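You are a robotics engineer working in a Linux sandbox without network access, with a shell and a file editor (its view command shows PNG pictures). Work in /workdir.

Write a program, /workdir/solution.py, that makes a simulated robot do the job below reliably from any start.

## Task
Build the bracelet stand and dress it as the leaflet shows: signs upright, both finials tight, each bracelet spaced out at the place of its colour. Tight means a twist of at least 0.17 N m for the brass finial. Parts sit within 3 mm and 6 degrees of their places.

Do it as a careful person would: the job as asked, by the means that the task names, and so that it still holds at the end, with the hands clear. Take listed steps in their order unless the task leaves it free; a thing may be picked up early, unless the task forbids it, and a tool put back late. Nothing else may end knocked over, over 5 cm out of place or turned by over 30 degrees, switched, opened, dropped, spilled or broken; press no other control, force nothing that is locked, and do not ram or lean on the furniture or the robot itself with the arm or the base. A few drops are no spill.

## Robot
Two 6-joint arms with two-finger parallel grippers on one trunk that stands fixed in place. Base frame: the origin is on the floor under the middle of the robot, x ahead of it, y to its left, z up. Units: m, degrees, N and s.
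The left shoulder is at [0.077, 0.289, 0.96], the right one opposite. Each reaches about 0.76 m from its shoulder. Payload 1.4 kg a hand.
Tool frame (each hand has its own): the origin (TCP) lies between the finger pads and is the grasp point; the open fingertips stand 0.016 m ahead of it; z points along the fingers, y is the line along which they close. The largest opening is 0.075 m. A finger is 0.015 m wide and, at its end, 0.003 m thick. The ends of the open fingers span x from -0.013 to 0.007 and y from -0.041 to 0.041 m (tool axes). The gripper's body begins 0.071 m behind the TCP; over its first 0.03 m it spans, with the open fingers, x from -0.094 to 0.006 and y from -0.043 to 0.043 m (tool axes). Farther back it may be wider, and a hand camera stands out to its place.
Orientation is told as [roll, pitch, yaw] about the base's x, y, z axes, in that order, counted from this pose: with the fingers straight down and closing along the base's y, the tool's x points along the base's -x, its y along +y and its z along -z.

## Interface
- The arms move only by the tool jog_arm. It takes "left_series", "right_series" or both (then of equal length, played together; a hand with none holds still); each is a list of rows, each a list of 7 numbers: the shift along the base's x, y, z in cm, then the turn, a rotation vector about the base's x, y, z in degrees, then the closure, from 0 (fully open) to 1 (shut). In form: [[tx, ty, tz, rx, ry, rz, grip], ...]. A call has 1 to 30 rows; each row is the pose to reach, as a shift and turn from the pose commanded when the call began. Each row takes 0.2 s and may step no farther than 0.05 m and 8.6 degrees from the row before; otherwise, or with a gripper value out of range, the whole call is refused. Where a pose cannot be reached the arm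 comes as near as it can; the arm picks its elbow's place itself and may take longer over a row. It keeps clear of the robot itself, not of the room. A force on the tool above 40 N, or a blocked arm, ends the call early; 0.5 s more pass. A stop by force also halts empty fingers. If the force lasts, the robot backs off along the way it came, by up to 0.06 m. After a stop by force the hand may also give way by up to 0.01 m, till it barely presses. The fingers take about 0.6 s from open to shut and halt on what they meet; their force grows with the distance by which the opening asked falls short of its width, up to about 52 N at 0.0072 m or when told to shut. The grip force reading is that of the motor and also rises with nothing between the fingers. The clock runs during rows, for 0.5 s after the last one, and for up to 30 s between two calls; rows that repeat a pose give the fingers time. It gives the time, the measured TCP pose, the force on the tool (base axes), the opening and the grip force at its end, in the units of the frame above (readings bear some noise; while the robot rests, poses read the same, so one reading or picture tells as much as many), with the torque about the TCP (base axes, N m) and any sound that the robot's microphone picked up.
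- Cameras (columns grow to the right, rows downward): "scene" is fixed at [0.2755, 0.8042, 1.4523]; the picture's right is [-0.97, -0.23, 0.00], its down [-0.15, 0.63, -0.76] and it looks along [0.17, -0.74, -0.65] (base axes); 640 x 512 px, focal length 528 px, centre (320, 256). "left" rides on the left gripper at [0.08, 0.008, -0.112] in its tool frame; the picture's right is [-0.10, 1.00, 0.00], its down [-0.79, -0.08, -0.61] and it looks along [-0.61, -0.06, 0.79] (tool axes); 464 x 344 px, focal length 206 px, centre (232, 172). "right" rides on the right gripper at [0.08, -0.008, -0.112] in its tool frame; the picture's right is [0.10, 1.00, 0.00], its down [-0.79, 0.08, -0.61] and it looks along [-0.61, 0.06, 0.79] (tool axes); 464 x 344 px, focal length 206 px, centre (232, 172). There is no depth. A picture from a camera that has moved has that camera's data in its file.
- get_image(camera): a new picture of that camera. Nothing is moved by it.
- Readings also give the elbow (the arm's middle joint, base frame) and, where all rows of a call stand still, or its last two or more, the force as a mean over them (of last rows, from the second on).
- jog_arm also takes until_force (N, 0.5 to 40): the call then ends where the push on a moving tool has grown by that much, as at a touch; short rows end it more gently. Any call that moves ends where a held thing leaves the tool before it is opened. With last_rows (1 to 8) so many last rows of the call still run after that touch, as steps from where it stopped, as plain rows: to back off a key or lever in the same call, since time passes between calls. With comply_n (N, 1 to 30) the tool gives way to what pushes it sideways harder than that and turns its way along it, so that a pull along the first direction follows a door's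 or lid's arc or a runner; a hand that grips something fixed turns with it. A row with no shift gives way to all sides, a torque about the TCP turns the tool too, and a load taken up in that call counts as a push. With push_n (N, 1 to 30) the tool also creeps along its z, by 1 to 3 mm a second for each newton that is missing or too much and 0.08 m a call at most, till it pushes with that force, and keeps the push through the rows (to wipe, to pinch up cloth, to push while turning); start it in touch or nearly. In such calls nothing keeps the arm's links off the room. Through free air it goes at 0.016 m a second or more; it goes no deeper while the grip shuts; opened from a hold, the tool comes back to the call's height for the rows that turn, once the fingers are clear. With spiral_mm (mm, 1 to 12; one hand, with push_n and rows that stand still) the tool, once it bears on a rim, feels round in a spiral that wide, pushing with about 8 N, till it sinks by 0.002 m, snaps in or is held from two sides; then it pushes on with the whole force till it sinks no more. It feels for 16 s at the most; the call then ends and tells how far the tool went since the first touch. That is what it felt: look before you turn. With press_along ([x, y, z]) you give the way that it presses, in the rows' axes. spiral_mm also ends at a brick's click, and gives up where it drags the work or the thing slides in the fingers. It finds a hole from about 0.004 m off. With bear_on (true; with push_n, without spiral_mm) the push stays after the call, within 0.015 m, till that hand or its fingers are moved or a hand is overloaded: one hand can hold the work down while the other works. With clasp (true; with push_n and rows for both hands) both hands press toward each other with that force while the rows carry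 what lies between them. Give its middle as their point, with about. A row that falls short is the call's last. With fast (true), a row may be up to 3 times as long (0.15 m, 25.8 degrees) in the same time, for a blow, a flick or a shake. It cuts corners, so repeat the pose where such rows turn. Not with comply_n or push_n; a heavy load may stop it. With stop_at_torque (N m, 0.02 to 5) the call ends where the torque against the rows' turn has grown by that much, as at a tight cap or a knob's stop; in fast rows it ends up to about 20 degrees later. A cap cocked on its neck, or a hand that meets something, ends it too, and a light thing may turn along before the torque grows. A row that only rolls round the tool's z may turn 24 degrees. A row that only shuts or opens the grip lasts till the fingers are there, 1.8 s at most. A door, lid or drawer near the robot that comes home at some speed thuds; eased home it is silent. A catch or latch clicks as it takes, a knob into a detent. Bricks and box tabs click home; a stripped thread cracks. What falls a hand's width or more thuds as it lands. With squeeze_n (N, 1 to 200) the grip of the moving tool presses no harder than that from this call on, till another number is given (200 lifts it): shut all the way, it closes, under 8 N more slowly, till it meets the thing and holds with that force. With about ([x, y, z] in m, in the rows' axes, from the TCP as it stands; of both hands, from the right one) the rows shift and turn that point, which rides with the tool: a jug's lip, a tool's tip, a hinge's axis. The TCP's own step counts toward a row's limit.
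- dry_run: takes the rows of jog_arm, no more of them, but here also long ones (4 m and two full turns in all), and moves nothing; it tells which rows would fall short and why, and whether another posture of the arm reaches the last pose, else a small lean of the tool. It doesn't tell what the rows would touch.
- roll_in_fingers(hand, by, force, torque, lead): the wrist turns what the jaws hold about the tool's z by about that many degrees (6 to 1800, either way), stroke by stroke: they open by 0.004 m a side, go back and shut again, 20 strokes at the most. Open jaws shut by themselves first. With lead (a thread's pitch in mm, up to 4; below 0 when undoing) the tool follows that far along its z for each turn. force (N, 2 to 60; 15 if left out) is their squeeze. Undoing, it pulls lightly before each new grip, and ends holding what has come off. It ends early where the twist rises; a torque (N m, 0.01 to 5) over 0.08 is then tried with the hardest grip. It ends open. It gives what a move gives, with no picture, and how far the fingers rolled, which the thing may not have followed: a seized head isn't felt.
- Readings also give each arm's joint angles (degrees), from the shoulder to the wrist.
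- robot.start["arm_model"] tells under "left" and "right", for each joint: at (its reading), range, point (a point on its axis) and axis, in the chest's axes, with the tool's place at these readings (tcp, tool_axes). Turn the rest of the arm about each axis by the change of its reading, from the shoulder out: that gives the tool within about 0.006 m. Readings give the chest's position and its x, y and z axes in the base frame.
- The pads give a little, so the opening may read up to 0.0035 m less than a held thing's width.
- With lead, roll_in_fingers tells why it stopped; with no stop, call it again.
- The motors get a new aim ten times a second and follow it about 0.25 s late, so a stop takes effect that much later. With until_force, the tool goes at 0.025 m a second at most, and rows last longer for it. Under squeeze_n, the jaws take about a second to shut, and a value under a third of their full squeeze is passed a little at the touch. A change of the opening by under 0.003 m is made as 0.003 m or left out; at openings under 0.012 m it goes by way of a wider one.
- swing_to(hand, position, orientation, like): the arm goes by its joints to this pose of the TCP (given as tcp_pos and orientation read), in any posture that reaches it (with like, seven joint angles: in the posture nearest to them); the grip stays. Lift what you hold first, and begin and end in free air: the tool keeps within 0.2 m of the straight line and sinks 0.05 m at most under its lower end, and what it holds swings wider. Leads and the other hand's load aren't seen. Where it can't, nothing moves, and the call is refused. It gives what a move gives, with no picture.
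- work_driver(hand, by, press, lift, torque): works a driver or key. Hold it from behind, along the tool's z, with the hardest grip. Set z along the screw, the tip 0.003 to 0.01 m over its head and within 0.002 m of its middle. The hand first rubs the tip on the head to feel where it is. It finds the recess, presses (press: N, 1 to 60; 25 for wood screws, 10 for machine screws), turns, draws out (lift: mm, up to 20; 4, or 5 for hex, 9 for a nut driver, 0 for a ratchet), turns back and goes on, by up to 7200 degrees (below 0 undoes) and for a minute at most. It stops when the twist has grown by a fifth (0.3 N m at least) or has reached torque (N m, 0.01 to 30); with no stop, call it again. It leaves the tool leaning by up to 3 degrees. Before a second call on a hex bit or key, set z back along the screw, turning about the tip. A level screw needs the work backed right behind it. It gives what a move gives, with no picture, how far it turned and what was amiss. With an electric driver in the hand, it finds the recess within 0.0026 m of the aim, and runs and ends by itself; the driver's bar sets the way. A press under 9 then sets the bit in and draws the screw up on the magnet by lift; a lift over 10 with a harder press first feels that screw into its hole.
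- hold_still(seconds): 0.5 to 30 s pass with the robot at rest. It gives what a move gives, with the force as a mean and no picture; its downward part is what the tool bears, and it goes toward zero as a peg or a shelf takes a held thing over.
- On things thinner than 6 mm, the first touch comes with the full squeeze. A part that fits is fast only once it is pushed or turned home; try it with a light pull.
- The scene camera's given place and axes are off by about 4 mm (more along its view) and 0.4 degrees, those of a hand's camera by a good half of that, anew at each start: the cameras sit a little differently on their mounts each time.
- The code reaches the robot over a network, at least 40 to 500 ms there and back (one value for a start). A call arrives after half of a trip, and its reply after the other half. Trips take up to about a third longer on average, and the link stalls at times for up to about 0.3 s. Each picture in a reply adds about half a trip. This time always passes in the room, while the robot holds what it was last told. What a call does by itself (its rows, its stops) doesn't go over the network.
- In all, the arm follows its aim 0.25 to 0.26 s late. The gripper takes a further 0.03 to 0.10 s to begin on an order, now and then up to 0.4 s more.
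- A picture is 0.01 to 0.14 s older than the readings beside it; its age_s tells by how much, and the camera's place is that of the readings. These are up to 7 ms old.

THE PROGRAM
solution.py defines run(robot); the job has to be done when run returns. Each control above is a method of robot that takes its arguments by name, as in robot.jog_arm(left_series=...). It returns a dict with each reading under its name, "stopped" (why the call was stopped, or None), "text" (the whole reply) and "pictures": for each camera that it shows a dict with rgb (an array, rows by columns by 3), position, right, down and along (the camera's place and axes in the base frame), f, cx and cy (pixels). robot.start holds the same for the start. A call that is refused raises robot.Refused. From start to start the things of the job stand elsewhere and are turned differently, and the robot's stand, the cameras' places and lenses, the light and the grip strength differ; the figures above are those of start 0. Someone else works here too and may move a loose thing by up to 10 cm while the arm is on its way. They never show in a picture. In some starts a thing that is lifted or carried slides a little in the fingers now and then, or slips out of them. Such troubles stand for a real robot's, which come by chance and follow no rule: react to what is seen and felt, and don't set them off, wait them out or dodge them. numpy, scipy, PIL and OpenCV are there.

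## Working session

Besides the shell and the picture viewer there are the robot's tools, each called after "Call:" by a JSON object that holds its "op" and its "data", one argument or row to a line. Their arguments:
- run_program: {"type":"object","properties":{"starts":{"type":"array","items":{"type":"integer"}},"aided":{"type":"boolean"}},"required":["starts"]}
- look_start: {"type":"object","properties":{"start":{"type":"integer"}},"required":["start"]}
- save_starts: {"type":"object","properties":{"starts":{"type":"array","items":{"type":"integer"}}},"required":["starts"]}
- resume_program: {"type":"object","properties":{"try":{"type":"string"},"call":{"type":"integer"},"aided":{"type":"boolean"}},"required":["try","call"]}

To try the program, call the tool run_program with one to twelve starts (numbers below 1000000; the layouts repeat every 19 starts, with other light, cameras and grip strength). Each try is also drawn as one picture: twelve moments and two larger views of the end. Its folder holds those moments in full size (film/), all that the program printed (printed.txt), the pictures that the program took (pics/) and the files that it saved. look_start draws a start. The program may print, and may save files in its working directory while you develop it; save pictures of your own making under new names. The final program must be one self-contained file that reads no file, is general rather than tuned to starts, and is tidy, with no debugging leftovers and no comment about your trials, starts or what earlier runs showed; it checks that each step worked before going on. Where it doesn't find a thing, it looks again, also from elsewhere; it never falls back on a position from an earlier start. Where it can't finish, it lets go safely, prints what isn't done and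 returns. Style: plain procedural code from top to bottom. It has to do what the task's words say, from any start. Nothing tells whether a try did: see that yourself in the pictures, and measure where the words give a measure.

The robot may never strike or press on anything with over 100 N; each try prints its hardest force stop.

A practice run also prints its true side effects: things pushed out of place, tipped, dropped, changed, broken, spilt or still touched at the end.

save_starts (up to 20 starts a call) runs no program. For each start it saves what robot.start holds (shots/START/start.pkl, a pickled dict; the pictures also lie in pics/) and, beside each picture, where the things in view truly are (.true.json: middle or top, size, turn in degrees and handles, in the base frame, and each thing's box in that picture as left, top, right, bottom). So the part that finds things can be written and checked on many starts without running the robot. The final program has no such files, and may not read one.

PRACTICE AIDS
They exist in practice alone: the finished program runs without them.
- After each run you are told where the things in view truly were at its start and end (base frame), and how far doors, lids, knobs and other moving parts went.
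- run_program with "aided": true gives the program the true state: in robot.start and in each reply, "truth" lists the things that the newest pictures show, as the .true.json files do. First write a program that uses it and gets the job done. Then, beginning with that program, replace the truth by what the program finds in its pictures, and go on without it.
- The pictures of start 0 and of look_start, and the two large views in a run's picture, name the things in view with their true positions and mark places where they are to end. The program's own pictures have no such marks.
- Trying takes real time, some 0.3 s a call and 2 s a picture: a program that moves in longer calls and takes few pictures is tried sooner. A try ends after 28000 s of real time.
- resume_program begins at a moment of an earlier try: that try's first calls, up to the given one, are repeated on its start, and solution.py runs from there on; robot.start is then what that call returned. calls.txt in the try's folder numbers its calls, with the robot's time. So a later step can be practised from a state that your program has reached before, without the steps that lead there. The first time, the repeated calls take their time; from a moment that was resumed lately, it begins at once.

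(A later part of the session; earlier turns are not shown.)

```bash
cd /workdir/dev; cat src/p7_look.py src/p8_plan.py
```

```text
# ---------------------------------------------------------------- looking round

# Tool poses of the left hand (mirrored for the right) from which the whole table is seen: x, y, z, heading, tilt, lean.
SURVEY = [(0.25, 0.52, 1.0, 0, 2, 0), (0.25, 0.28, 1.0, 0, 2, 0), (0.25, 0.05, 1.0, 0, 4, 0), (0.42, 0.07, 1.03, 0, 22, 0),
          (0.42, 0.32, 1.03, 0, 15, 0), (0.42, 0.55, 1.03, 0, 20, 0), (0.56, 0.42, 1.04, -15, 38, 0), (0.52, 0.2, 1.03, -75, 25, -20),
          (0.4, 0.2, 1.03, -90, 25, -10), (0.3, 0.15, 1.03, -50, 20, 0), (0.36, 0.0, 1.03, 20, 25, 20), (0.3, 0.12, 1.06, 0, 35, 0),
          (0.45, 0.3, 1.03, 70, 10, 20)]
# For each kind that is searched for: the merit that a find needs, and the names of its things.
STOCK = {"leaflet": (0.1, ["leaflet"]), "bar": (0.4, ["bar 1", "bar 2"]), "tall post": (0.35, ["tall post"]),
         "red sign": (0.4, ["red sign"]), "tray": (0.3, ["tray 1", "tray 2"]), "collar": (0.45, ["collar 1", "collar 2"]),
         "finial": (0.5, ["finial 1", "finial 2"]), "bracelet": (0.42, [f"bracelet {k}" for k in range(8)])}
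REST_POSE = (0.17, 0.52, 1.05, 55, 10, 0)
OUTLOOKS = np.array([downward(heading, tilt, lean) for heading in range(-135, 136, 15) for tilt in range(-15, 61, 15) for lean in (-25, 0, 25)])


def posture(hand, x, y, z, heading, tilt, lean):
    s = SIDE[hand]
    return inverse(hand, moved(downward(s * heading, tilt, s * lean), [x, s * y, z]))


def make_way(robot, hand):
    """Send the other arm to its resting place."""
    rest = posture(OTHER[hand], *REST_POSE)
    if np.abs(ARMS[OTHER[hand]]["q"] - rest).max() > 5:
        travel(robot, OTHER[hand], rest)


def covers(*without):
    return [(thing["kind"], thing["pose"]) for name, thing in THINGS.items()
            if name not in without and thing["state"] not in ("held", "guessed")]


def look_at(robot, hand, point, distance, earlier=(), without=()):
    """A view of a point from about that far, from another side than the earlier views; None if there is no such place."""
    camera = camera_on(hand)
    sight = put(camera, [[0, -0.35 * distance, 0.94 * distance]])
    tools = moved(OUTLOOKS, point - put(OUTLOOKS, sight)[:, 0])
    q, eyes = joints_for(hand, tools), (tools @ camera)[:, :3, 3]
    sides = unit(eyes - point)
    cost = strain(q) + np.abs(q - ARMS[hand]["q"]).max(1) / 120 + 2 * (sides[:, 2] - 0.85) ** 2
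    for view in earlier:
        cost = cost + 3 * np.exp(-((sides - unit(view["eye"][:3, 3] - point)) ** 2).sum(1) / 0.25)
    unseen = [name for name, thing in THINGS.items() if name in without or thing["state"] == "guessed"]
    for k in np.argsort(cost)[:min(120, np.isfinite(cost).sum())]:
        line = np.linspace(eyes[k], point + 0.05 * sides[k], 20)
        if load_room(hand, q[k]) > 0.025 and room_round(line, 0.0, unseen) > 0.008:
            make_way(robot, hand)
            travel(robot, hand, q[k])
            picture = snap(robot, hand)
            return view_of(picture, eye_of(picture), covers(*without))
    return None


def circle(robot, hand, point, distance, count, without=()):
    """Views of a point from several sides."""
    views = []
    for _ in range(count):
        views += filter(None, [look_at(robot, hand, point, distance, views, without)])
    return views


def nearer_hand(point):
    return "left" if point[1] > 0 else "right"


def survey(robot, hand):
    """Picture the table from high up with one hand and learn its arm's errors. Gives the pictures and the base's pose."""
    make_way(robot, hand)
    grip(robot, hand, FULL_OPEN)
    pictures = []
    for place in SURVEY[::5]:
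        travel(robot, hand, posture(hand, *place))
        pictures.append(snap(robot, hand))
    fit_mount(hand, pictures)
    grip(robot, hand, 0.0)
    for place in SURVEY[::-1]:
        travel(robot, hand, posture(hand, *place))
        pictures.append(snap(robot, hand))
    base = rough_errors(hand, pictures)
    if base is not None:
        pictures += [view["picture"] for view in circle(robot, hand, base[:3, 3], 0.41, 4)]
        base = first_calibration(hand, pictures)
    if base is None:
        raise RuntimeError(f"the {hand} camera didn't show the base clearly")
    return pictures, base


def enter(name, kind, T, views, rest="upright", state="loose"):
    THINGS[name] = {"kind": kind, "pose": T, "rest": rest, "state": state, "tried": []}
    for view in views:
        cover(view, kind, T)


def missing(kind):
    return [name for name in STOCK[kind][1] if name not in THINGS]


def accept(kind, found, views, extra=0.0):
    """Enter the clearest of these finds as things that were missing. Tells whether there were any."""
    before = missing(kind)
    for merit, rest, T in sorted(found, key=lambda entry: -entry[0]):
        if missing(kind) and merit >= STOCK[kind][0] + extra and is_vacant(kind, T):
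            enter(missing(kind)[0], kind, T, views, rest)
    return missing(kind) != before


def gather(kind, views):
    if missing(kind):
        accept(kind, find(kind, views, ["upright"]), views)


def gather_bracelets(views):
    """Bracelets lie or stand on the table, or stand in the pockets of the trays."""
    if missing("bracelet"):
        accept("bracelet", find("bracelet", views, ["upright", "lying"], 12), views, 0.1)
    gather("tray", views)
    pockets = [THINGS[name]["pose"] @ shift(x=x / 1000, z=0.03) for name in STOCK["tray"][1] if name in THINGS for x in POCKET_X]
    while missing("bracelet") and pockets:
        found = try_poses("bracelet", "upright", np.array(pockets), np.zeros(len(pockets)), views, len(pockets))
        if not accept("bracelet", found, views):
            break


def gather_signs(views):
    """The red sign is the easiest to see; the others stand in the rack's other slots."""
    gather("red sign", views)
    if "red sign" in THINGS and "rack" not in THINGS:
        red = THINGS["red sign"]["pose"]
        red = THINGS["red sign"]["pose"] = red @ spin(z=180 * (red[0, 0] < 0))
        slots = [red @ shift(x=0.04 * k) for k in range(-2, 3)]
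        fits = {kind: [settle_on(kind, T, best_views(views, T), [1.5, 1.5, 0.5, 0, 0, 1]) for T in slots] for kind in ("cream sign", "black sign")}
        orders = [(i, j) for i in range(5) for j in range(5) if len({i, j, 2}) == 3 and np.ptp([i, j, 2]) == 2]
        i, j = max(orders, key=lambda order: fits["cream sign"][order[0]][1] + fits["black sign"][order[1]][1])
        enter("cream sign", "cream sign", fits["cream sign"][i][0], views)
        enter("black sign", "black sign", fits["black sign"][j][0], views)
        enter("rack", "rack", slots[(i + j + 2) // 3] @ shift(z=-0.022), views, state="fixed")


def gather_posts(views):
    """The tall post is the easier to see; the short one stands next to it in the holder."""
    gather("tall post", views)
    if "tall post" in THINGS and "holder" not in THINGS:
        tall = THINGS["tall post"]["pose"]
        poses = np.array([tall @ spin(z=yaw) @ shift(y=0.06) for yaw in range(0, 360, 3)])
        T = poses[np.argmax(sum(likeness("short post", poses, best_views(views, tall @ shift(z=0.06), 12))))]
        THINGS["tall post"]["pose"] = T @ shift(y=-0.06)
        enter("short post", "short post", T, views)
        enter("holder", "holder", T @ shift(y=-0.03, z=0.009), views, state="fixed")


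def gather_tall(views):
    gather("leaflet", views)
    gather("bar", views)
    gather_posts(views)
    if "leaflet" in THINGS and "holder" in THINGS:
        THINGS["unknown"]["kind"] = "low clutter"


def take_stock(views):
    """Find in the views all that isn't known yet. Gives the names of what is still missing."""
    gather_tall(views)
    gather_signs(views)
    gather_bracelets(views)
    gather("collar", views)
    gather("finial", views)
    for kind, rest in (("bracelet", "lying"), ("finial", "upright"), ("collar", "upright"), ("bracelet", "upright")):
        if missing(kind):
            spots = odd_spots(views)[:60 // len(yaws_for(kind, rest)) + 6]
            accept(kind, [entry for spot in spots for entry in search(kind, views, [rest], spot, 0.045)], views, 0.05)
    gather("tray", views)
    return [name for kind in STOCK for name in missing(kind)]


def start_afresh(pictures, base):
    """Forget all but the table and the base. Gives the pictures' views."""
    for name in list(THINGS)[1:]:
        del THINGS[name]
    THINGS["unknown"] = {"kind": "high clutter", "pose": shift(z=TABLE_Z), "state": "guessed"}
    views = [view_of(picture, eye_of(picture), covers()) for picture in pictures]
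    if views:
        find_table(chart(views, (0.1, -0.8), (1.0, 0.8)))
        enter("base", "base", base, views)
    return views


def name_bracelets(views):
    """Give each bracelet the name of its colour."""
    rings = [THINGS.pop(name) for name in STOCK["bracelet"][1]]
    shares = [hues_of(ring["pose"], views) for ring in rings]
    for k, colour in zip(*linear_sum_assignment([list(share.values()) for share in shares], maximize=True)):
        THINGS[list(shares[k])[colour] + " bracelet"] = rings[k]


def look_round(robot):
    """Learn the arms' errors and where everything is: first from high up, then from nearer."""
    start_afresh([], None)
    (left, seen_left), (right, seen_right) = survey(robot, "left"), survey(robot, "right")
    pictures, base = left + right, blend(seen_left, seen_right, [0.5])[0]
    for hand, seen in zip(SIDE, (seen_left, seen_right)):
        ARMS[hand]["errors"][1, :2] += 1000 * (base - seen)[:2, 3]
    if (base := calibrate(pictures, base, (("base", 7), ("base", 4)))) is not None:
        gather_tall(start_afresh(pictures, base))
        for hand in ("right", "left"):
            spots = [[TABLE[0, 0] + x, SIDE[hand] * y, TABLE_Z] for x, y in ((0.1, 0.2), (0.1, 0.33), (0.1, 0.46), (0.36, 0.45), (0.42, 0.27))]
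            views = circle(robot, hand, base[:3, 3], 0.23, 6, ["base"]) + [look_at(robot, hand, np.array(spot), 0.27) for spot in spots]
            pictures += [view["picture"] for view in views if view]
        base = calibrate(pictures, base)
    if base is None:
        raise RuntimeError("the pictures don't agree on where the base is")
    views, visited = start_afresh(pictures, base), [np.zeros(3)]
    for _ in range(4):
        if not (unseen := take_stock(views)):
            del THINGS["unknown"]
            name_bracelets(views)
            for thing in THINGS.values():
                if thing["kind"] in HANDLING:
                    set_down(thing)
            return
        for spot in [spot for spot in odd_spots(views) if np.linalg.norm(spot - visited, axis=1).min() > 0.04][:3]:
            visited.append(spot)
            views += circle(robot, nearer_hand(spot), spot, 0.24, 3)
    raise RuntimeError("not found: " + ", ".join(unseen))


# ---------------------------------------------------------------- choosing grasps

PAD = np.array([[-0.002, 0, 0.007]])
UP = np.array([0.0, 0.0, 1.0])
TILTS = range(-30, 51, 10)


def pinches(frame, x, low, tilts, width, cost=0.0):
    """Grasps from above in a frame of the thing, with the pads at x and the fingertips down to that height (mm)."""
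    grasps = []
    for tilt in tilts:
        tool = downward(0, tilt)
        place = [x / 1000 - put(tool, PAD)[0, 0], 0, low / 1000 - put(tool, FINGER_POINTS[:24, :3])[:, 2].min()]
        grasps.append((frame @ moved(tool, place), width / 1000, cost + 0.3 * (tilt / 50) ** 2))
    return grasps


def turns(axis, step):
    return pose(rot(np.arange(0, 360, step)[:, None] * AXES[axis]))


SIGN_GRASPS = pinches(spin(), 0, 11, TILTS, 54) + pinches(spin(z=180), 0, 11, TILTS, 54)
# For each kind: the grasps (tool pose on the thing, width, cost) by which it is fitted, those by which it is only shifted,
# the turns that leave it alike, and the squeeze (N).
HANDLING = {
    **{sign: (SIGN_GRASPS, [], turns(2, 360), 200) for sign in SLOT_Y},
    **{post: (pinches(spin(), 0, SHAFT[post] - 18, TILTS, 20), [], turns(2, 90), 200) for post in SHAFT},
    "collar": (pinches(spin(), 0, -3.3, TILTS, 40) + pinches(spin(), -12, -3.3, (45, 50), 40), [], turns(2, 90), 200),
    "bar": (pinches(spin(), 0, -6, TILTS, 46),
            [grasp for roll in (-40, -20, 0, 20, 40) for x in (-70, -34, 34, 70)
             for grasp in pinches(spin(x=roll), x, -10, (0, 25, 45), 44, abs(x) / 30)], turns(2, 180), 200),
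    "finial": (pinches(spin(), 0, -9, TILTS, 24), [], turns(2, 15), 200),
    "bracelet": (pinches(spin(), 0, -8, TILTS, 65) + pinches(spin(y=90), 0, -8.3, (-35, -30, 0, 20, 35, 45, 50), 65),
                 [grasp for yaw in (90, -90) for grasp in pinches(shift(z=0.0305) @ spin(z=yaw), 0, -7, (-20, 0, 20), 19.5, 1)]
                 + [grasp for y in (-0.031, 0.031) for grasp in pinches(shift(y=y) @ spin(y=90), 0, -4, (-30, -15, 0, 20, 40), 3, 1)],
                 np.vstack([turns(0, 15), spin(z=180) @ turns(0, 15)]), 20),
}
HOLDERS = ["rack", "holder", "tray 1", "tray 2"]
LIFT = 0.04 * UP


def grasps_of(name, fitting=False):
    """The grasps of a thing by (hand, number); all, or only those by which it is fitted. Those that were tried cost more."""
    grasps = sum(HANDLING[THINGS[name]["kind"]][:2 - fitting], [])
    return {(hand, g): (hold, width, price + THINGS[name]["tried"].count((hand, g)) / 2)
            for hand in SIDE for g, (hold, width, price) in enumerate(grasps)}


def line(poses, step, count):
    """For each pose, poses along a straight way that begins there."""
    return moved(poses[..., None, :, :], np.linspace(0, 1, count)[:, None] * np.asarray(step)[..., None, :])


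def stations(name, P, grasps, out=LIFT, spare=0.02, close=HOLDERS):
    """Those of the grasps by which a thing can be held at a pose and moved free by the shift out, and with which the hand
    can come or go with the fingers open by the spare width. Gives for each its cost, the thing's pose,
    the empty hand's shift and the grasp."""
    thing, alike, best = THINGS[name], HANDLING[THINGS[name]["kind"]][2], {}
    close, count = [name, "table", *close], int(np.linalg.norm(out) / 0.02) + 2
    THINGS[name] = {**thing, "pose": P, "state": "loose"}
    for (hand, g), (hold, width, price) in grasps.items():
        poses, opening = P @ alike, min(width + spare, FULL_OPEN)
        poses = poses[np.isfinite(strain(joints_for(hand, poses @ hold))) & ((poses @ hold)[:, 2, 2] < -0.2)]
        if len(poses):
            poses = poses[arm_room(hand, joints_for(hand, poses @ hold), opening, (), close) > 0.003]
        if not len(poses):
            continue
        T = poses @ hold
        backs = 0.07 * np.stack([-T[:, :3, 2], unit(UP - T[:, :3, 2]), np.broadcast_to(UP, (len(T), 3))], 1)
        carried, empty = joints_for(hand, line(T, out, count)), joints_for(hand, line(T[:, None], backs, 5))
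        costs = strain(carried).max(-1)[:, None] + 0.3 * strain(empty).max(-1) + price
        k, b = np.unravel_index(np.argsort(costs, None)[:min(12, np.isfinite(costs).sum())], costs.shape)
        room = np.minimum(arm_room(hand, carried[k], width, [name], close).min(-1), arm_room(hand, empty[k, b], opening, (), close).min(-1))
        totals = costs[k, b] + np.maximum(0.02 - room, 0) * 60
        if (room > 0.003).any():
            pick = np.argmin(np.where(room > 0.003, totals, np.inf))
            best[hand, g] = (totals[pick], poses[k[pick]], backs[k[pick], b[pick]], (hold, width, price))
    THINGS[name] = thing
    return best


def stations_later(name, P, grasps, rows):
    """The same once the whole stand is built where these plan rows end."""
    base = THINGS["base"]
    THINGS["base"] = {**base, "kind": "stand", "pose": on_plan(rows[-1])}
    found = stations(name, P, grasps)
    THINGS["base"] = base
    return found


def cheapest(first, second):
    """The (hand, grasp) that serves best at two stations, and its cost."""
    return min([(key, first[key][0] + second[key][0]) for key in first if key in second], key=lambda entry: entry[1], default=(None, np.inf))


def usable(found):
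    return {key: station[3] for key, station in found.items()}


def free_spots(name, keep_clear):
    """Poses on the table with much room round a thing, within easy reach and off the plan rows that the base will pass."""
    kind, spots = THINGS[name]["kind"], []
    x, y = np.meshgrid(np.arange(TABLE[0, 0] + 0.03, 0.6, 0.025), np.arange(-0.6, 0.61, 0.025))
    places = np.c_[x.ravel(), y.ravel(), np.full(x.size, TABLE_Z)]
    reach = np.hypot(places[:, 0] - shoulder("left")[0], np.abs(places[:, 1]) - shoulder("left")[1])
    for rest in {"bracelet": ["upright", "lying"], **dict.fromkeys([*SHAFT, *SLOT_Y], ["lying"])}.get(kind, ["upright"]):
        rolls = (kind, rest) == ("bracelet", "upright")
        for yaw in np.arange(0, RESTS[kind][rest][1], 22.5):
            poses = moved(spin(z=yaw) @ RESTS[kind][rest][0], places - 0.0025 * rolls * UP)
            points = put(poses, SHAPES[kind]["edges"][:40, :3])
            room = np.minimum(room_round(points, 0.0, [name, "table"]), sweep_room(keep_clear, points.reshape(-1, 3)).reshape(len(poses), -1).min(1))
            costs = 100 * (0.04 - room) + 12 * np.abs(reach - 0.36) + 2 * np.linalg.norm(places - THINGS[name]["pose"][:3, 3], axis=1) + rolls
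            free = (room > 0.012) & on_table(points, 0.02 + 0.04 * rolls).all(1) & (reach > 0.22)
            spots += zip(costs[free], [rest] * free.sum(), poses[free])
    return [spot[1:] for spot in sorted(spots, key=lambda spot: spot[0])]


def plan_parking(name, picks, wanted, keep_clear):
    """A spot where a thing can be put with one of the grasps that pick it up, and be taken with one of the wanted ones.
    Gives the (hand, grasp), the station at that spot and the way it then lies, or None."""
    plans, tried = [], []
    for rest, P in free_spots(name, keep_clear):
        if len(plans) < 4 and len(tried) < 150 and not any(gap(P, other)[0] < 0.06 and gap(P, other)[1] < 10 for other in tried):
            tried.append(P)
            if (takes := stations_later(name, P, usable(wanted), keep_clear)) and (puts := stations(name, P, usable(picks))):
                key, cost = cheapest(picks, puts)
                plans.append((cost + cheapest(takes, wanted)[1] + len(plans) / 4, key, puts[key], rest))
    return min(plans, key=lambda plan: plan[0])[1:] if plans else None


# ---------------------------------------------------------------- the stand as the leaflet shows it

SOCKET_DEPTH, SLOT_DEPTH = 22, 22
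SAG = 0.0073 * UP
POSTS = list(SOCKET_X)
# Bracelets in the leaflet's order: the post whose bar they hang on, and how far to the left of it (mm).
BRACELETS = {"yellow": ("short post", -45), "teal": ("short post", 45), "purple": ("short post", -90), "orange": ("short post", 90),
             "white": ("tall post", -45), "red": ("tall post", 45), "blue": ("tall post", -90), "green": ("tall post", 90)}


def leaflet_steps():
    """The leaflet's steps, one for each part: the kind or name that is fitted, the kind that takes it, its pose on the base,
    how deep it goes in or on, and the shift (in the base's axes) that takes it well off."""
    top = {post: SHAFT[post] - SOCKET_DEPTH for post in POSTS}
    rows = [(sign, "base", [SLOT_X, SLOT_Y[sign], 27 - SLOT_DEPTH], 0, SLOT_DEPTH, 12 * UP) for sign in ("black sign", "red sign", "cream sign")]
    rows += [(post, "base", [SOCKET_X[post], 0, -SOCKET_DEPTH], 0, SOCKET_DEPTH, 12 * UP) for post in POSTS[::-1]]
    rows += [("collar", post, [SOCKET_X[post], 0, 4.5], 0, top[post], (TENON + STUD + 10) * UP) for post in POSTS[::-1]]
    rows += [("bar", post, [SOCKET_X[post], 0, top[post] + HUB / 2], 90, TENON, (STUD + 10) * UP) for post in POSTS]
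    rows += [("finial", "bar", [SOCKET_X[post], 0, top[post] + HUB + 11], 0, TENON + STUD - HUB, 10 * UP) for post in POSTS]
    rows += [(colour + " bracelet", "bar", [SOCKET_X[post], y, top[post] + HUB / 2], 90, 0, (np.sign(y) * 150 - y) * AXES[1])
             for colour, (post, y) in BRACELETS.items()]
    posts = lambda mate, x: None if mate == "base" else POSTS[list(SOCKET_X.values()).index(x)]
    return [{"part": part, "family": part.split()[-1], "mate": mate, "post": posts(mate, place[0]), "place": moved(spin(z=yaw), np.array(place) / 1000),
             "depth": depth / 1000, "out": (depth * UP + clear) / 1000, "by": None, "tries": 0} for part, mate, place, yaw, depth, clear in rows]
```

```bash
cd /workdir/dev; cat src/p9_carry.py src/pa_base.py
```

```text
# ---------------------------------------------------------------- picking up and carrying

DOWNWARD = np.array([0.0, 0, -1, 0, 0, 0])
# The ways in which a thing may slide and turn between the pads (mm and degrees; z is down), and how unlikely each unit is.
SLIDES = np.array([[x, 0, z, 0, turn, 0] for x in range(-9, 10, 3) for z in range(-8, 19, 2) for turn in (-32, -22, -14, -8, -4, 0, 4, 8, 14, 22, 32)])
SLIDE_COST = np.array([0.02, 0, 0.004, 0, 0.007, 0])


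def holding():
    return next((hand for hand, arm in ARMS.items() if arm["held"]), None)


def held_pose(hand):
    return tool_of(hand) @ ARMS[hand]["hold"]


def carry(robot, hand, P, pace=0.012):
    glide(robot, hand, P @ inv(ARMS[hand]["hold"]), pace)


def press(robot, hand, poses, wrenches, point=(0, 0, 0)):
    """Lead the held thing through poses while a point of it bears with these forces and torques."""
    postures = joints_for(hand, poses @ inv(ARMS[hand]["hold"]))
    if not np.isfinite(postures).all():
        raise RuntimeError(f"out of the {hand} arm's reach")
    follow(robot, hand, postures, np.array([bearing(hand, q, wrench, put(P, [point])[0]) for q, wrench, P in zip(postures, wrenches, poses)]))


def relax(robot, hand):
    """Stop pressing."""
    q = ARMS[hand]["q"]
    play(robot, hand, np.linspace(ARMS[hand]["aim"], q + lead(hand, q, 0), 4)[1:])


def sink(robot, hand, P, force):
    """Lead the held thing straight down to a pose and press it there. Gives how high (m) above that it stays."""
    start = held_pose(hand)
    parts = np.r_[eased(gap(start, P)[0], 0, 0.006), 1, 1]
    press(robot, hand, blend(start, P, parts), force * np.clip(3 * parts - 2, 0.3, 1)[:, None] * DOWNWARD)
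    dbg("sunk", off(held_pose(hand), P))
    return (held_pose(hand) - P)[2, 3]


def glance(robot, hand, *without):
    """A view from where the hand is, in which what it holds covers its part."""
    picture, arm = snap(robot, hand), ARMS[hand]
    load = [(THINGS[arm["held"]]["kind"], held_pose(hand))] if arm["held"] and arm["held"] not in without else []
    return view_of(picture, eye_of(picture), covers(*without) + load)


def see_hold(hand, picture):
    """Check how the held thing sits in the fingers, and note it if it has slid, which is mostly downward.
    Tells whether it has slid far."""
    if has_lost(hand):
        raise RuntimeError("it has left the fingers")
    arm, views, down = ARMS[hand], [view_of(picture, camera_on(hand))], -tool_of(hand)[2, :3]
    kind, hold, pad = THINGS[arm["held"]]["kind"], arm["hold"], pose(rot([0, np.degrees(np.arctan2(down[0], down[2])), 0]), PAD[0])
    poses = pad @ nudge(SLIDES) @ inv(pad) @ hold
    guesses = poses[np.argsort(np.abs(SLIDES) @ SLIDE_COST - sum(likeness(kind, poses, views, 60)))[:6]]
    fits = np.array([hold] + [refine(kind, T, views, [1, 0.3, 3, 0.4, 2, 1], 4, pad)[0] for T in [hold, *guesses]])
    slides = inv(pad) @ fits @ inv(hold) @ pad
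    slides = np.c_[1000 * slides[:, :3, 3], turn_of(slides)]
    merits = [closeness(kind, T, views) for T in fits] - np.abs(slides) @ SLIDE_COST - 0.1 * (np.arange(len(fits)) > 0)
    best = np.argmax(merits)
    dbg("hold", slides[best], merits[best], merits[0], arm["width"])
    arm["hold"], slid = fits[best], np.abs(slides[best]).max() > 3
    if slid:
        arm["grasp"] = (inv(arm["hold"]), *arm["grasp"][1:])
    return slid


def take(robot, name, key, station, out=LIFT):
    """Pick a thing up. Tells whether that worked; if not, the thing counts as lost."""
    hand, (_, P, back, (G, width, _)) = key[0], station
    thing, arm, opening = THINGS[name], ARMS[hand], min(width + 0.02, FULL_OPEN)
    thing["tried"].append(key)
    dbg("take", name, hand, P[:3, 3], "tool z", (P @ G)[:3, 2])
    make_way(robot, hand)
    grip(robot, hand, opening)
    travel(robot, hand, joints_for(hand, moved(P @ G, back)))
    for part in (0.4, 0.0):
        seen, merit = track(thing["kind"], P, [glance(robot, hand, name)], [2.5, 2.5, 0.7, 0.3, 0.3, 3])
        dbg("seen", off(seen, P), merit)
        if merit < 0.3:
            break
        P = seen
        glide(robot, hand, moved(P @ G, part * back - 0.0015 * UP))
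    else:
        dbg("at", err(hand, P @ G))
        grip(robot, hand, 0.0, HANDLING[thing["kind"]][3])
        dbg("width", arm["width"], width)
        if abs(arm["width"] - width) < min(0.004, 0.6 * width):
            hold = pose(inv(G)[:3, :3], np.where([1, 0, 1], (inv(tool_of(hand)) @ P)[:3, 3], inv(G)[:3, 3]))
            arm["held"], arm["hold"], arm["grasp"], thing["state"] = name, hold, station[3], "held"
            glide(robot, hand, moved(tool_of(hand), out))
            see_hold(hand, snap(robot, hand))
            return True
        grip(robot, hand, opening)
    glide(robot, hand, moved(P @ G, back))
    thing["state"] = "guessed"
    return False


def let_go(robot, hand, P, back, spare, state):
    """Open the fingers on a thing that is at this pose, and draw them back."""
    arm = ARMS[hand]
    relax(robot, hand)
    THINGS[arm["held"]].update(pose=P, state=state)
    arm["held"] = None
    grip(robot, hand, arm["width"] + spare)
    glide(robot, hand, moved(tool_of(hand), back))


def hook_for(name, way):
    """Where (on the table) shut fingertips go to push a thing this way: into it if it lies open, else behind it."""
    thing = THINGS[name]
    behind = -(put(thing["pose"], SHAPES[thing["kind"]]["edges"][:, :3]) - thing["pose"][:3, 3]) @ way
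    ahead = {("collar", "upright"): -0.003, ("bracelet", "lying"): 0.012}.get((thing["kind"], thing["rest"]), -behind.max() - 0.014)
    return np.r_[thing["pose"][:2, 3], TABLE_Z] + ahead * way


def plan_rake(name, keep_clear):
    """The hand and the tool's way, down, along and up, by which a thing is pushed to where it can be picked up."""
    thing, plans = THINGS[name], []
    tools = np.array([downward(heading, tilt) @ spin(z=roll) for heading in range(-120, 121, 15)
                      for tilt in (-30, -15, 0, 15, 30, 45, 52, 58) for roll in (-105, -90, -45, 0, 45, 90, 105)])
    tips = put(tools, np.vstack([FINGER_POINTS[:6, :3], FINGER_POINTS[:6, :3] * [1, -1, 1]]))
    tools = moved(tools, np.c_[-tips.mean(1)[:, :2], 0.002 - tips[..., 2].min(1)])
    for step in [length * way for length in (0.08, 0.13) for way in turns(2, 15)[:, :3, 0]]:
        poses = line(thing["pose"], step, 8)
        points = put(poses, SHAPES[thing["kind"]]["edges"][:60, :3])
        room = room_round(points, 0.0, [name, "table"])
        if room.min() < min(room[0] - 0.002, 0.006) or not on_table(points[-1], 0.01).all() or sweep_room(keep_clear, points[-1]).min() < 0.01:
            continue
        if not (picks := stations_later(name, poses[-1], grasps_of(name), keep_clear)):
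            continue
        ways = moved(tools[:, None], hook_for(name, unit(step)) + np.array([LIFT, LIFT / 2, 0 * step, step / 2, step, step + LIFT]))
        for hand in SIDE:
            q = joints_for(hand, ways)
            costs = strain(q).max(1)
            for k in np.argsort(costs)[:min(60, np.isfinite(costs).sum())]:
                if (room := arm_room(hand, q[k], 0.0, [name], ["table"]).min()) > 0.004 and arm_room(hand, q[k, 2], 0.0) > -0.004:
                    cost = costs[k] + 60 * max(0.015 - room, 0) + min(pick[0] for pick in picks.values())
                    plans.append((cost, hand, ways[k], poses[-1]))
                    break
    if not plans:
        raise RuntimeError("the " + name + " is out of reach")
    return min(plans, key=lambda plan: plan[0])[1:]


def rake(robot, name, keep_clear):
    """Push a thing that no grasp can take to a better place, where it is then looked for."""
    hand, tools, P = plan_rake(name, keep_clear)
    thing = THINGS[name]
    dbg("rake", name, hand, thing["pose"][:2, 3], P[:2, 3], tools[0][:3, 2])
    make_way(robot, hand)
    grip(robot, hand, 0.0)
    travel(robot, hand, joints_for(hand, tools[0]))
    seen, merit = track(thing["kind"], thing["pose"], [glance(robot, hand, name)], [2.5, 2.5, 0.7, 0.3, 0.3, 3])
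    dbg("seen", off(seen, thing["pose"]), merit)
    if merit > 0.3:
        for T, lower in zip(tools[[1, 2, 4, 5]], (0, 0.002, 0.001, 0)):
            glide(robot, hand, moved(T, (seen - thing["pose"])[:3, 3] - lower * UP), 0.006)
            dbg("raking", err(hand, T))
        thing["pose"] = P
    thing["state"] = "guessed"


def park(robot, name, wanted, keep_clear):
    """Put a thing elsewhere on the table, so that one of the wanted grasps can take it."""
    holder = holding()
    picks = {(holder, 0): (0, None, None, ARMS[holder]["grasp"])} if holder else stations(name, THINGS[name]["pose"], grasps_of(name))
    if not picks:
        return rake(robot, name, keep_clear)
    if not (plan := plan_parking(name, picks, wanted, keep_clear)):
        raise RuntimeError("no spot to put the " + name)
    (hand, g), (_, P, back, _), rest = plan
    dbg("park", name, hand, g, rest, P[:2, 3])
    if holder or take(robot, name, (hand, g), picks[hand, g]):
        travel(robot, hand, joints_for(hand, moved(P, LIFT) @ inv(ARMS[hand]["hold"])))
        carry(robot, hand, moved(P, -0.003 * UP), 0.006)
        dbg("down", off(held_pose(hand), P))
        THINGS[name]["rest"] = rest
        let_go(robot, hand, moved(P, (held_pose(hand) - P)[:3, 3] * [1, 1, 0]), back, 0.02, "loose")
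        set_down(THINGS[name])


def find_again(robot, name):
    """Look for a thing that isn't where it was: round that place first, then all over the table."""
    thing = THINGS[name]
    kind, centre = thing["kind"], np.r_[thing["pose"][:2, 3], TABLE_Z]
    views = circle(robot, nearer_hand(centre), centre, 0.3, 3)
    for everywhere in (False, True):
        for hand in SIDE if everywhere else ():
            make_way(robot, hand)
            for place in SURVEY:
                if load_room(hand, posture(hand, *place)) > 0.02:
                    travel(robot, hand, posture(hand, *place))
                    views.append(glance(robot, hand))
        found = find(kind, views, RESTS[kind]) if everywhere else search(kind, views, RESTS[kind], centre, 0.13)
        for merit, rest, T in sorted(found, key=lambda entry: -entry[0])[:3]:
            dbg("candidate", name, merit, rest, T[:3, 3])
            if merit > 0.25:
                near = circle(robot, nearer_hand(T[:3, 3]), T[:3, 3], 0.22, 2)
                T, merit = settle_on(kind, T, near + best_views(views, T, 2), [3, 3, 0, 0, 0, 3])
                dbg("   closer", merit, T[:3, 3])
                if merit > 0.42:
                    thing.update(pose=T, rest=rest, state="loose")
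                    return set_down(thing)
    raise RuntimeError("the " + name + " is nowhere to be seen")


def has_lost(hand):
    width = ARMS[hand]["grasp"][1]
    return ARMS[hand]["width"] < max(width - 0.005, 0.4 * width)


def recover(robot, searching=True):
    """Note a thing that has left the fingers, let go of what is gripped but not carried, and look for all that is lost."""
    for hand, arm in ARMS.items():
        if arm["held"] == "base":
            let_go(robot, hand, on_plan(plan_of(held_pose(hand))), LIFT, 0.014, "guessed")
        elif arm["held"] and has_lost(hand):
            dbg("LOST", arm["held"], held_pose(hand)[:3, 3])
            THINGS[arm["held"]].update(pose=held_pose(hand), state="guessed")
            arm["held"] = None
        elif not arm["held"] and arm["grip"] == 1 and arm["width"] > 0.005:
            grip(robot, hand, arm["width"] + 0.016)
    for name in [name for name, thing in THINGS.items() if thing["state"] == "guessed" and searching]:
        find_again(robot, name)


# ---------------------------------------------------------------- sliding the base to face the robot

BASE_HALF = np.array([0.104, 0.102])
# The base is held by the wall between a socket and its rear or front face.
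BASE_GRASPS = [grasp for x, width in ((90.25, 27.5), (-72.25, 63.5)) for yaw in (90, -90)
               for grasp in pinches(shift(x=x / 1000) @ spin(z=yaw), 0, -7, (-30, -15, 0, 15, 30), width)]
BASE_DRAG, BASE_GYRATION = 12.5, 0.066


def on_plan(rows):
    """Poses of the base for rows of x, y and yaw."""
    rows = np.asarray(rows, float)
    return pose(rot(rows[..., 2:] * UP), rows * [1, 1, 0] + (TABLE_Z + 0.028) * UP)


def plan_of(T):
    return np.r_[T[:2, 3], yaw_of(T)]


def slide_rows(corners, step):
    """Rows of x, y and yaw that pass through these corners, about a step apart."""
    legs = [np.linspace(a, b, int(np.linalg.norm((b - a) * [1, 1, 0.002]) / step) + 2)[1:] for a, b in zip(corners, corners[1:])]
    return np.vstack([corners[0], *legs])


def sweep_room(rows, points):
    """The least distance of each point from the base on its way."""
    over = np.abs(put(inv(on_plan(rows)), points)[..., :2]) - BASE_HALF
    return (np.linalg.norm(np.maximum(over, 0), axis=-1) + np.minimum(over.max(-1), 0)).min(0)


def plan_slide():
    """A way for the base to a place near the robot, facing it: a shift, a turn and a shift.
    Gives its rows and the parts that lie in that way."""
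    start = plan_of(THINGS["base"]["pose"])
    names = [name for name in THINGS if name not in ("base", "trunk")]
    outlines = [put(THINGS[name]["pose"], SHAPES[THINGS[name]["kind"]]["edges"][:, :3]) for name in names]
    outlines = [points[np.argsort(points[:, 2] > TABLE_Z + 0.05, kind="stable")[:80]] for points in outlines]
    firsts, points = np.cumsum([0] + [len(points) for points in outlines[:-1]]), np.vstack(outlines)
    kinds = np.array([THINGS[name]["kind"] for name in names])
    movable = np.isin(kinds, ["bar", "collar", "finial", "bracelet"])
    asked = np.minimum(np.minimum.reduceat(sweep_room([start], points), firsts) - 0.002, 0.012)
    lack = lambda rows: np.maximum(asked - np.minimum.reduceat(sweep_room(rows, points), firsts), 0)
    price = lambda rows: np.where(movable, lack(rows) > 0.004, lack(rows) * np.where(kinds == "tray", 150, 400)).sum() + 0.01 * len(rows)
    goals = [np.array([x, y, 0]) for x in np.arange(max(TABLE[0, 0] + 0.112, 0.35), 0.43, 0.01) for y in np.arange(-0.06, 0.061, 0.01)]
    goal = min(goals, key=lambda goal: price([goal]) + 40 * max(goal[0] - 0.37, 0) + 300 * goal[1] ** 2 + np.hypot(*(goal - start)[:2]))
    pivots = [start[:2]] + [goal[:2] + [x, y] for x in np.arange(0, 0.15, 0.015) for y in np.arange(-0.06, 0.08, 0.015)]
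    ways = [[start, np.r_[pivot, start[2]], np.r_[pivot, 0], goal] for pivot in pivots] if abs(start[2]) > 15 else [[start, goal]]
    rows = slide_rows(min(ways, key=lambda corners: price(slide_rows(corners, 0.025))), 0.005)
    dbg("slide", start, goal, {n: round(1000 * v) for n, v in zip(names, lack(rows)) if v > 0})
    return rows, [name for name, hit in zip(names, movable & (lack(rows) > 0.004)) if hit]


def best_stroke(rows):
    """The hand and grasp that take the base farthest along these rows, and for how many rows."""
    strokes = []
    for hand in SIDE:
        for grasp in BASE_GRASPS:
            tools = on_plan(rows) @ grasp[0]
            q, above = joints_for(hand, tools), joints_for(hand, moved(tools, LIFT))
            costs = np.maximum(strain(q), strain(above))
            count = np.argmin(np.r_[costs < 1.5, False])
            count = np.argmin(np.r_[arm_room(hand, q[:count], grasp[1] + 0.016, ["base"]) > 0.008, False])
            if count > 1:
                strokes.append((count - 15 * (costs[:count].mean() + grasp[2]), hand, grasp, count))
    if not strokes:
        raise RuntimeError("no hold on the base")
    return max(strokes, key=lambda stroke: stroke[0])[1:]


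def drag_wrenches(rows):
    """The force and torque that keep the base sliding along these rows."""
    twists = unit(np.gradient(rows, axis=0) * [1, 1, np.radians(BASE_GYRATION)]) * BASE_DRAG
    return twists @ np.array([[1, 0, 0, 0, 0, 0], [0, 1, 0, 0, 0, 0], [0, 0, 0, 0, 0, BASE_GYRATION]])


def see_base(robot, hand):
    """Fit the base anew from where the hand is; if it isn't there, it counts as lost."""
    T, merit = track("base", THINGS["base"]["pose"], [glance(robot, hand, "base")], [4, 4, 1, 0.3, 0.3, 2])
    dbg("base", (plan_of(T) - plan_of(THINGS["base"]["pose"])) * [1000, 1000, 1], round(merit, 2))
    if merit < 0.35:
        THINGS["base"]["state"] = "guessed"
        raise RuntimeError("it isn't where it was")
    THINGS["base"]["pose"] = on_plan(plan_of(T))
    return T


def stroke_base(robot, rows):
    """Take the base by a wall and slide it along as many of these rows as one hand can."""
    hand, (G, width, _), count = best_stroke(rows)
    arm, base = ARMS[hand], THINGS["base"]
    make_way(robot, hand)
    grip(robot, hand, width + 0.016)
    travel(robot, hand, joints_for(hand, moved(base["pose"] @ G, LIFT)))
    B = see_base(robot, hand)
    glide(robot, hand, moved(B @ G, 0.012 * UP))
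    glide(robot, hand, moved(B @ G, -0.002 * UP), 0.006)
    dbg("at", err(hand, B @ G), hand, width, count, len(rows))
    grip(robot, hand, 0.0)
    dbg("width", arm["width"], width)
    if abs(arm["width"] - width) > 0.004:
        raise RuntimeError("its wall isn't between the fingers")
    arm["held"], arm["hold"], base["state"] = "base", inv(tool_of(hand)) @ B, "held"
    path = rows[:count] + (plan_of(B) - rows[0]) * [1, 1, 0] * np.linspace(1, 0, count)[:, None]
    level = B @ inv(on_plan(plan_of(B)))
    for part in np.array_split(np.arange(count), count // 12 + 1):
        press(robot, hand, level @ on_plan(path[part]), drag_wrenches(path)[part] + 2 * DOWNWARD)
        dbg("lag", off(held_pose(hand), level @ on_plan(path[part[-1]])))
    let_go(robot, hand, on_plan(plan_of(held_pose(hand))), LIFT, 0.014, "loose")
    see_base(robot, hand)


def put_aside(robot, name, rows):
    park(robot, name, {key: (0, None, None, grasp) for key, grasp in grasps_of(name, True).items()}, rows)


def clear_round(robot):
    """Move away the parts that no hand could get at once the stand is built."""
    rows = [plan_of(THINGS["base"]["pose"])]
    for name in [name for name, thing in THINGS.items() if thing["kind"] in ("bracelet", "finial", "collar", "bar")]:
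        for _ in range(3):
            try:
                recover(robot)
                P = THINGS[name]["pose"]
                if holding():
                    put_aside(robot, ARMS[holding()]["held"], rows)
                elif sweep_room(rows, P[None, :3, 3]) < 0.15 and not stations_later(name, P, grasps_of(name), rows):
                    put_aside(robot, name, rows)
                else:
                    break
            except (RuntimeError, robot.Refused) as trouble:
                print(f"{name}: {trouble}")


def face_base(robot):
    """Bring the base near and turn its front to the robot, after clearing its way."""
    for _ in range(20):
        dbg("MARK", "face")
        try:
            recover(robot)
            rows, in_the_way = plan_slide()
            if len(rows) < 5 and not holding():
                return
            for name in [ARMS[holding()]["held"]] if holding() else in_the_way:
                put_aside(robot, name, rows[::-4][::-1])
            if not holding() and all(thing["state"] != "guessed" for thing in THINGS.values()):
                stroke_base(robot, rows)
        except (RuntimeError, robot.Refused) as trouble:
            print(f"base: {trouble}")
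    raise RuntimeError("the base didn't slide into place")
```

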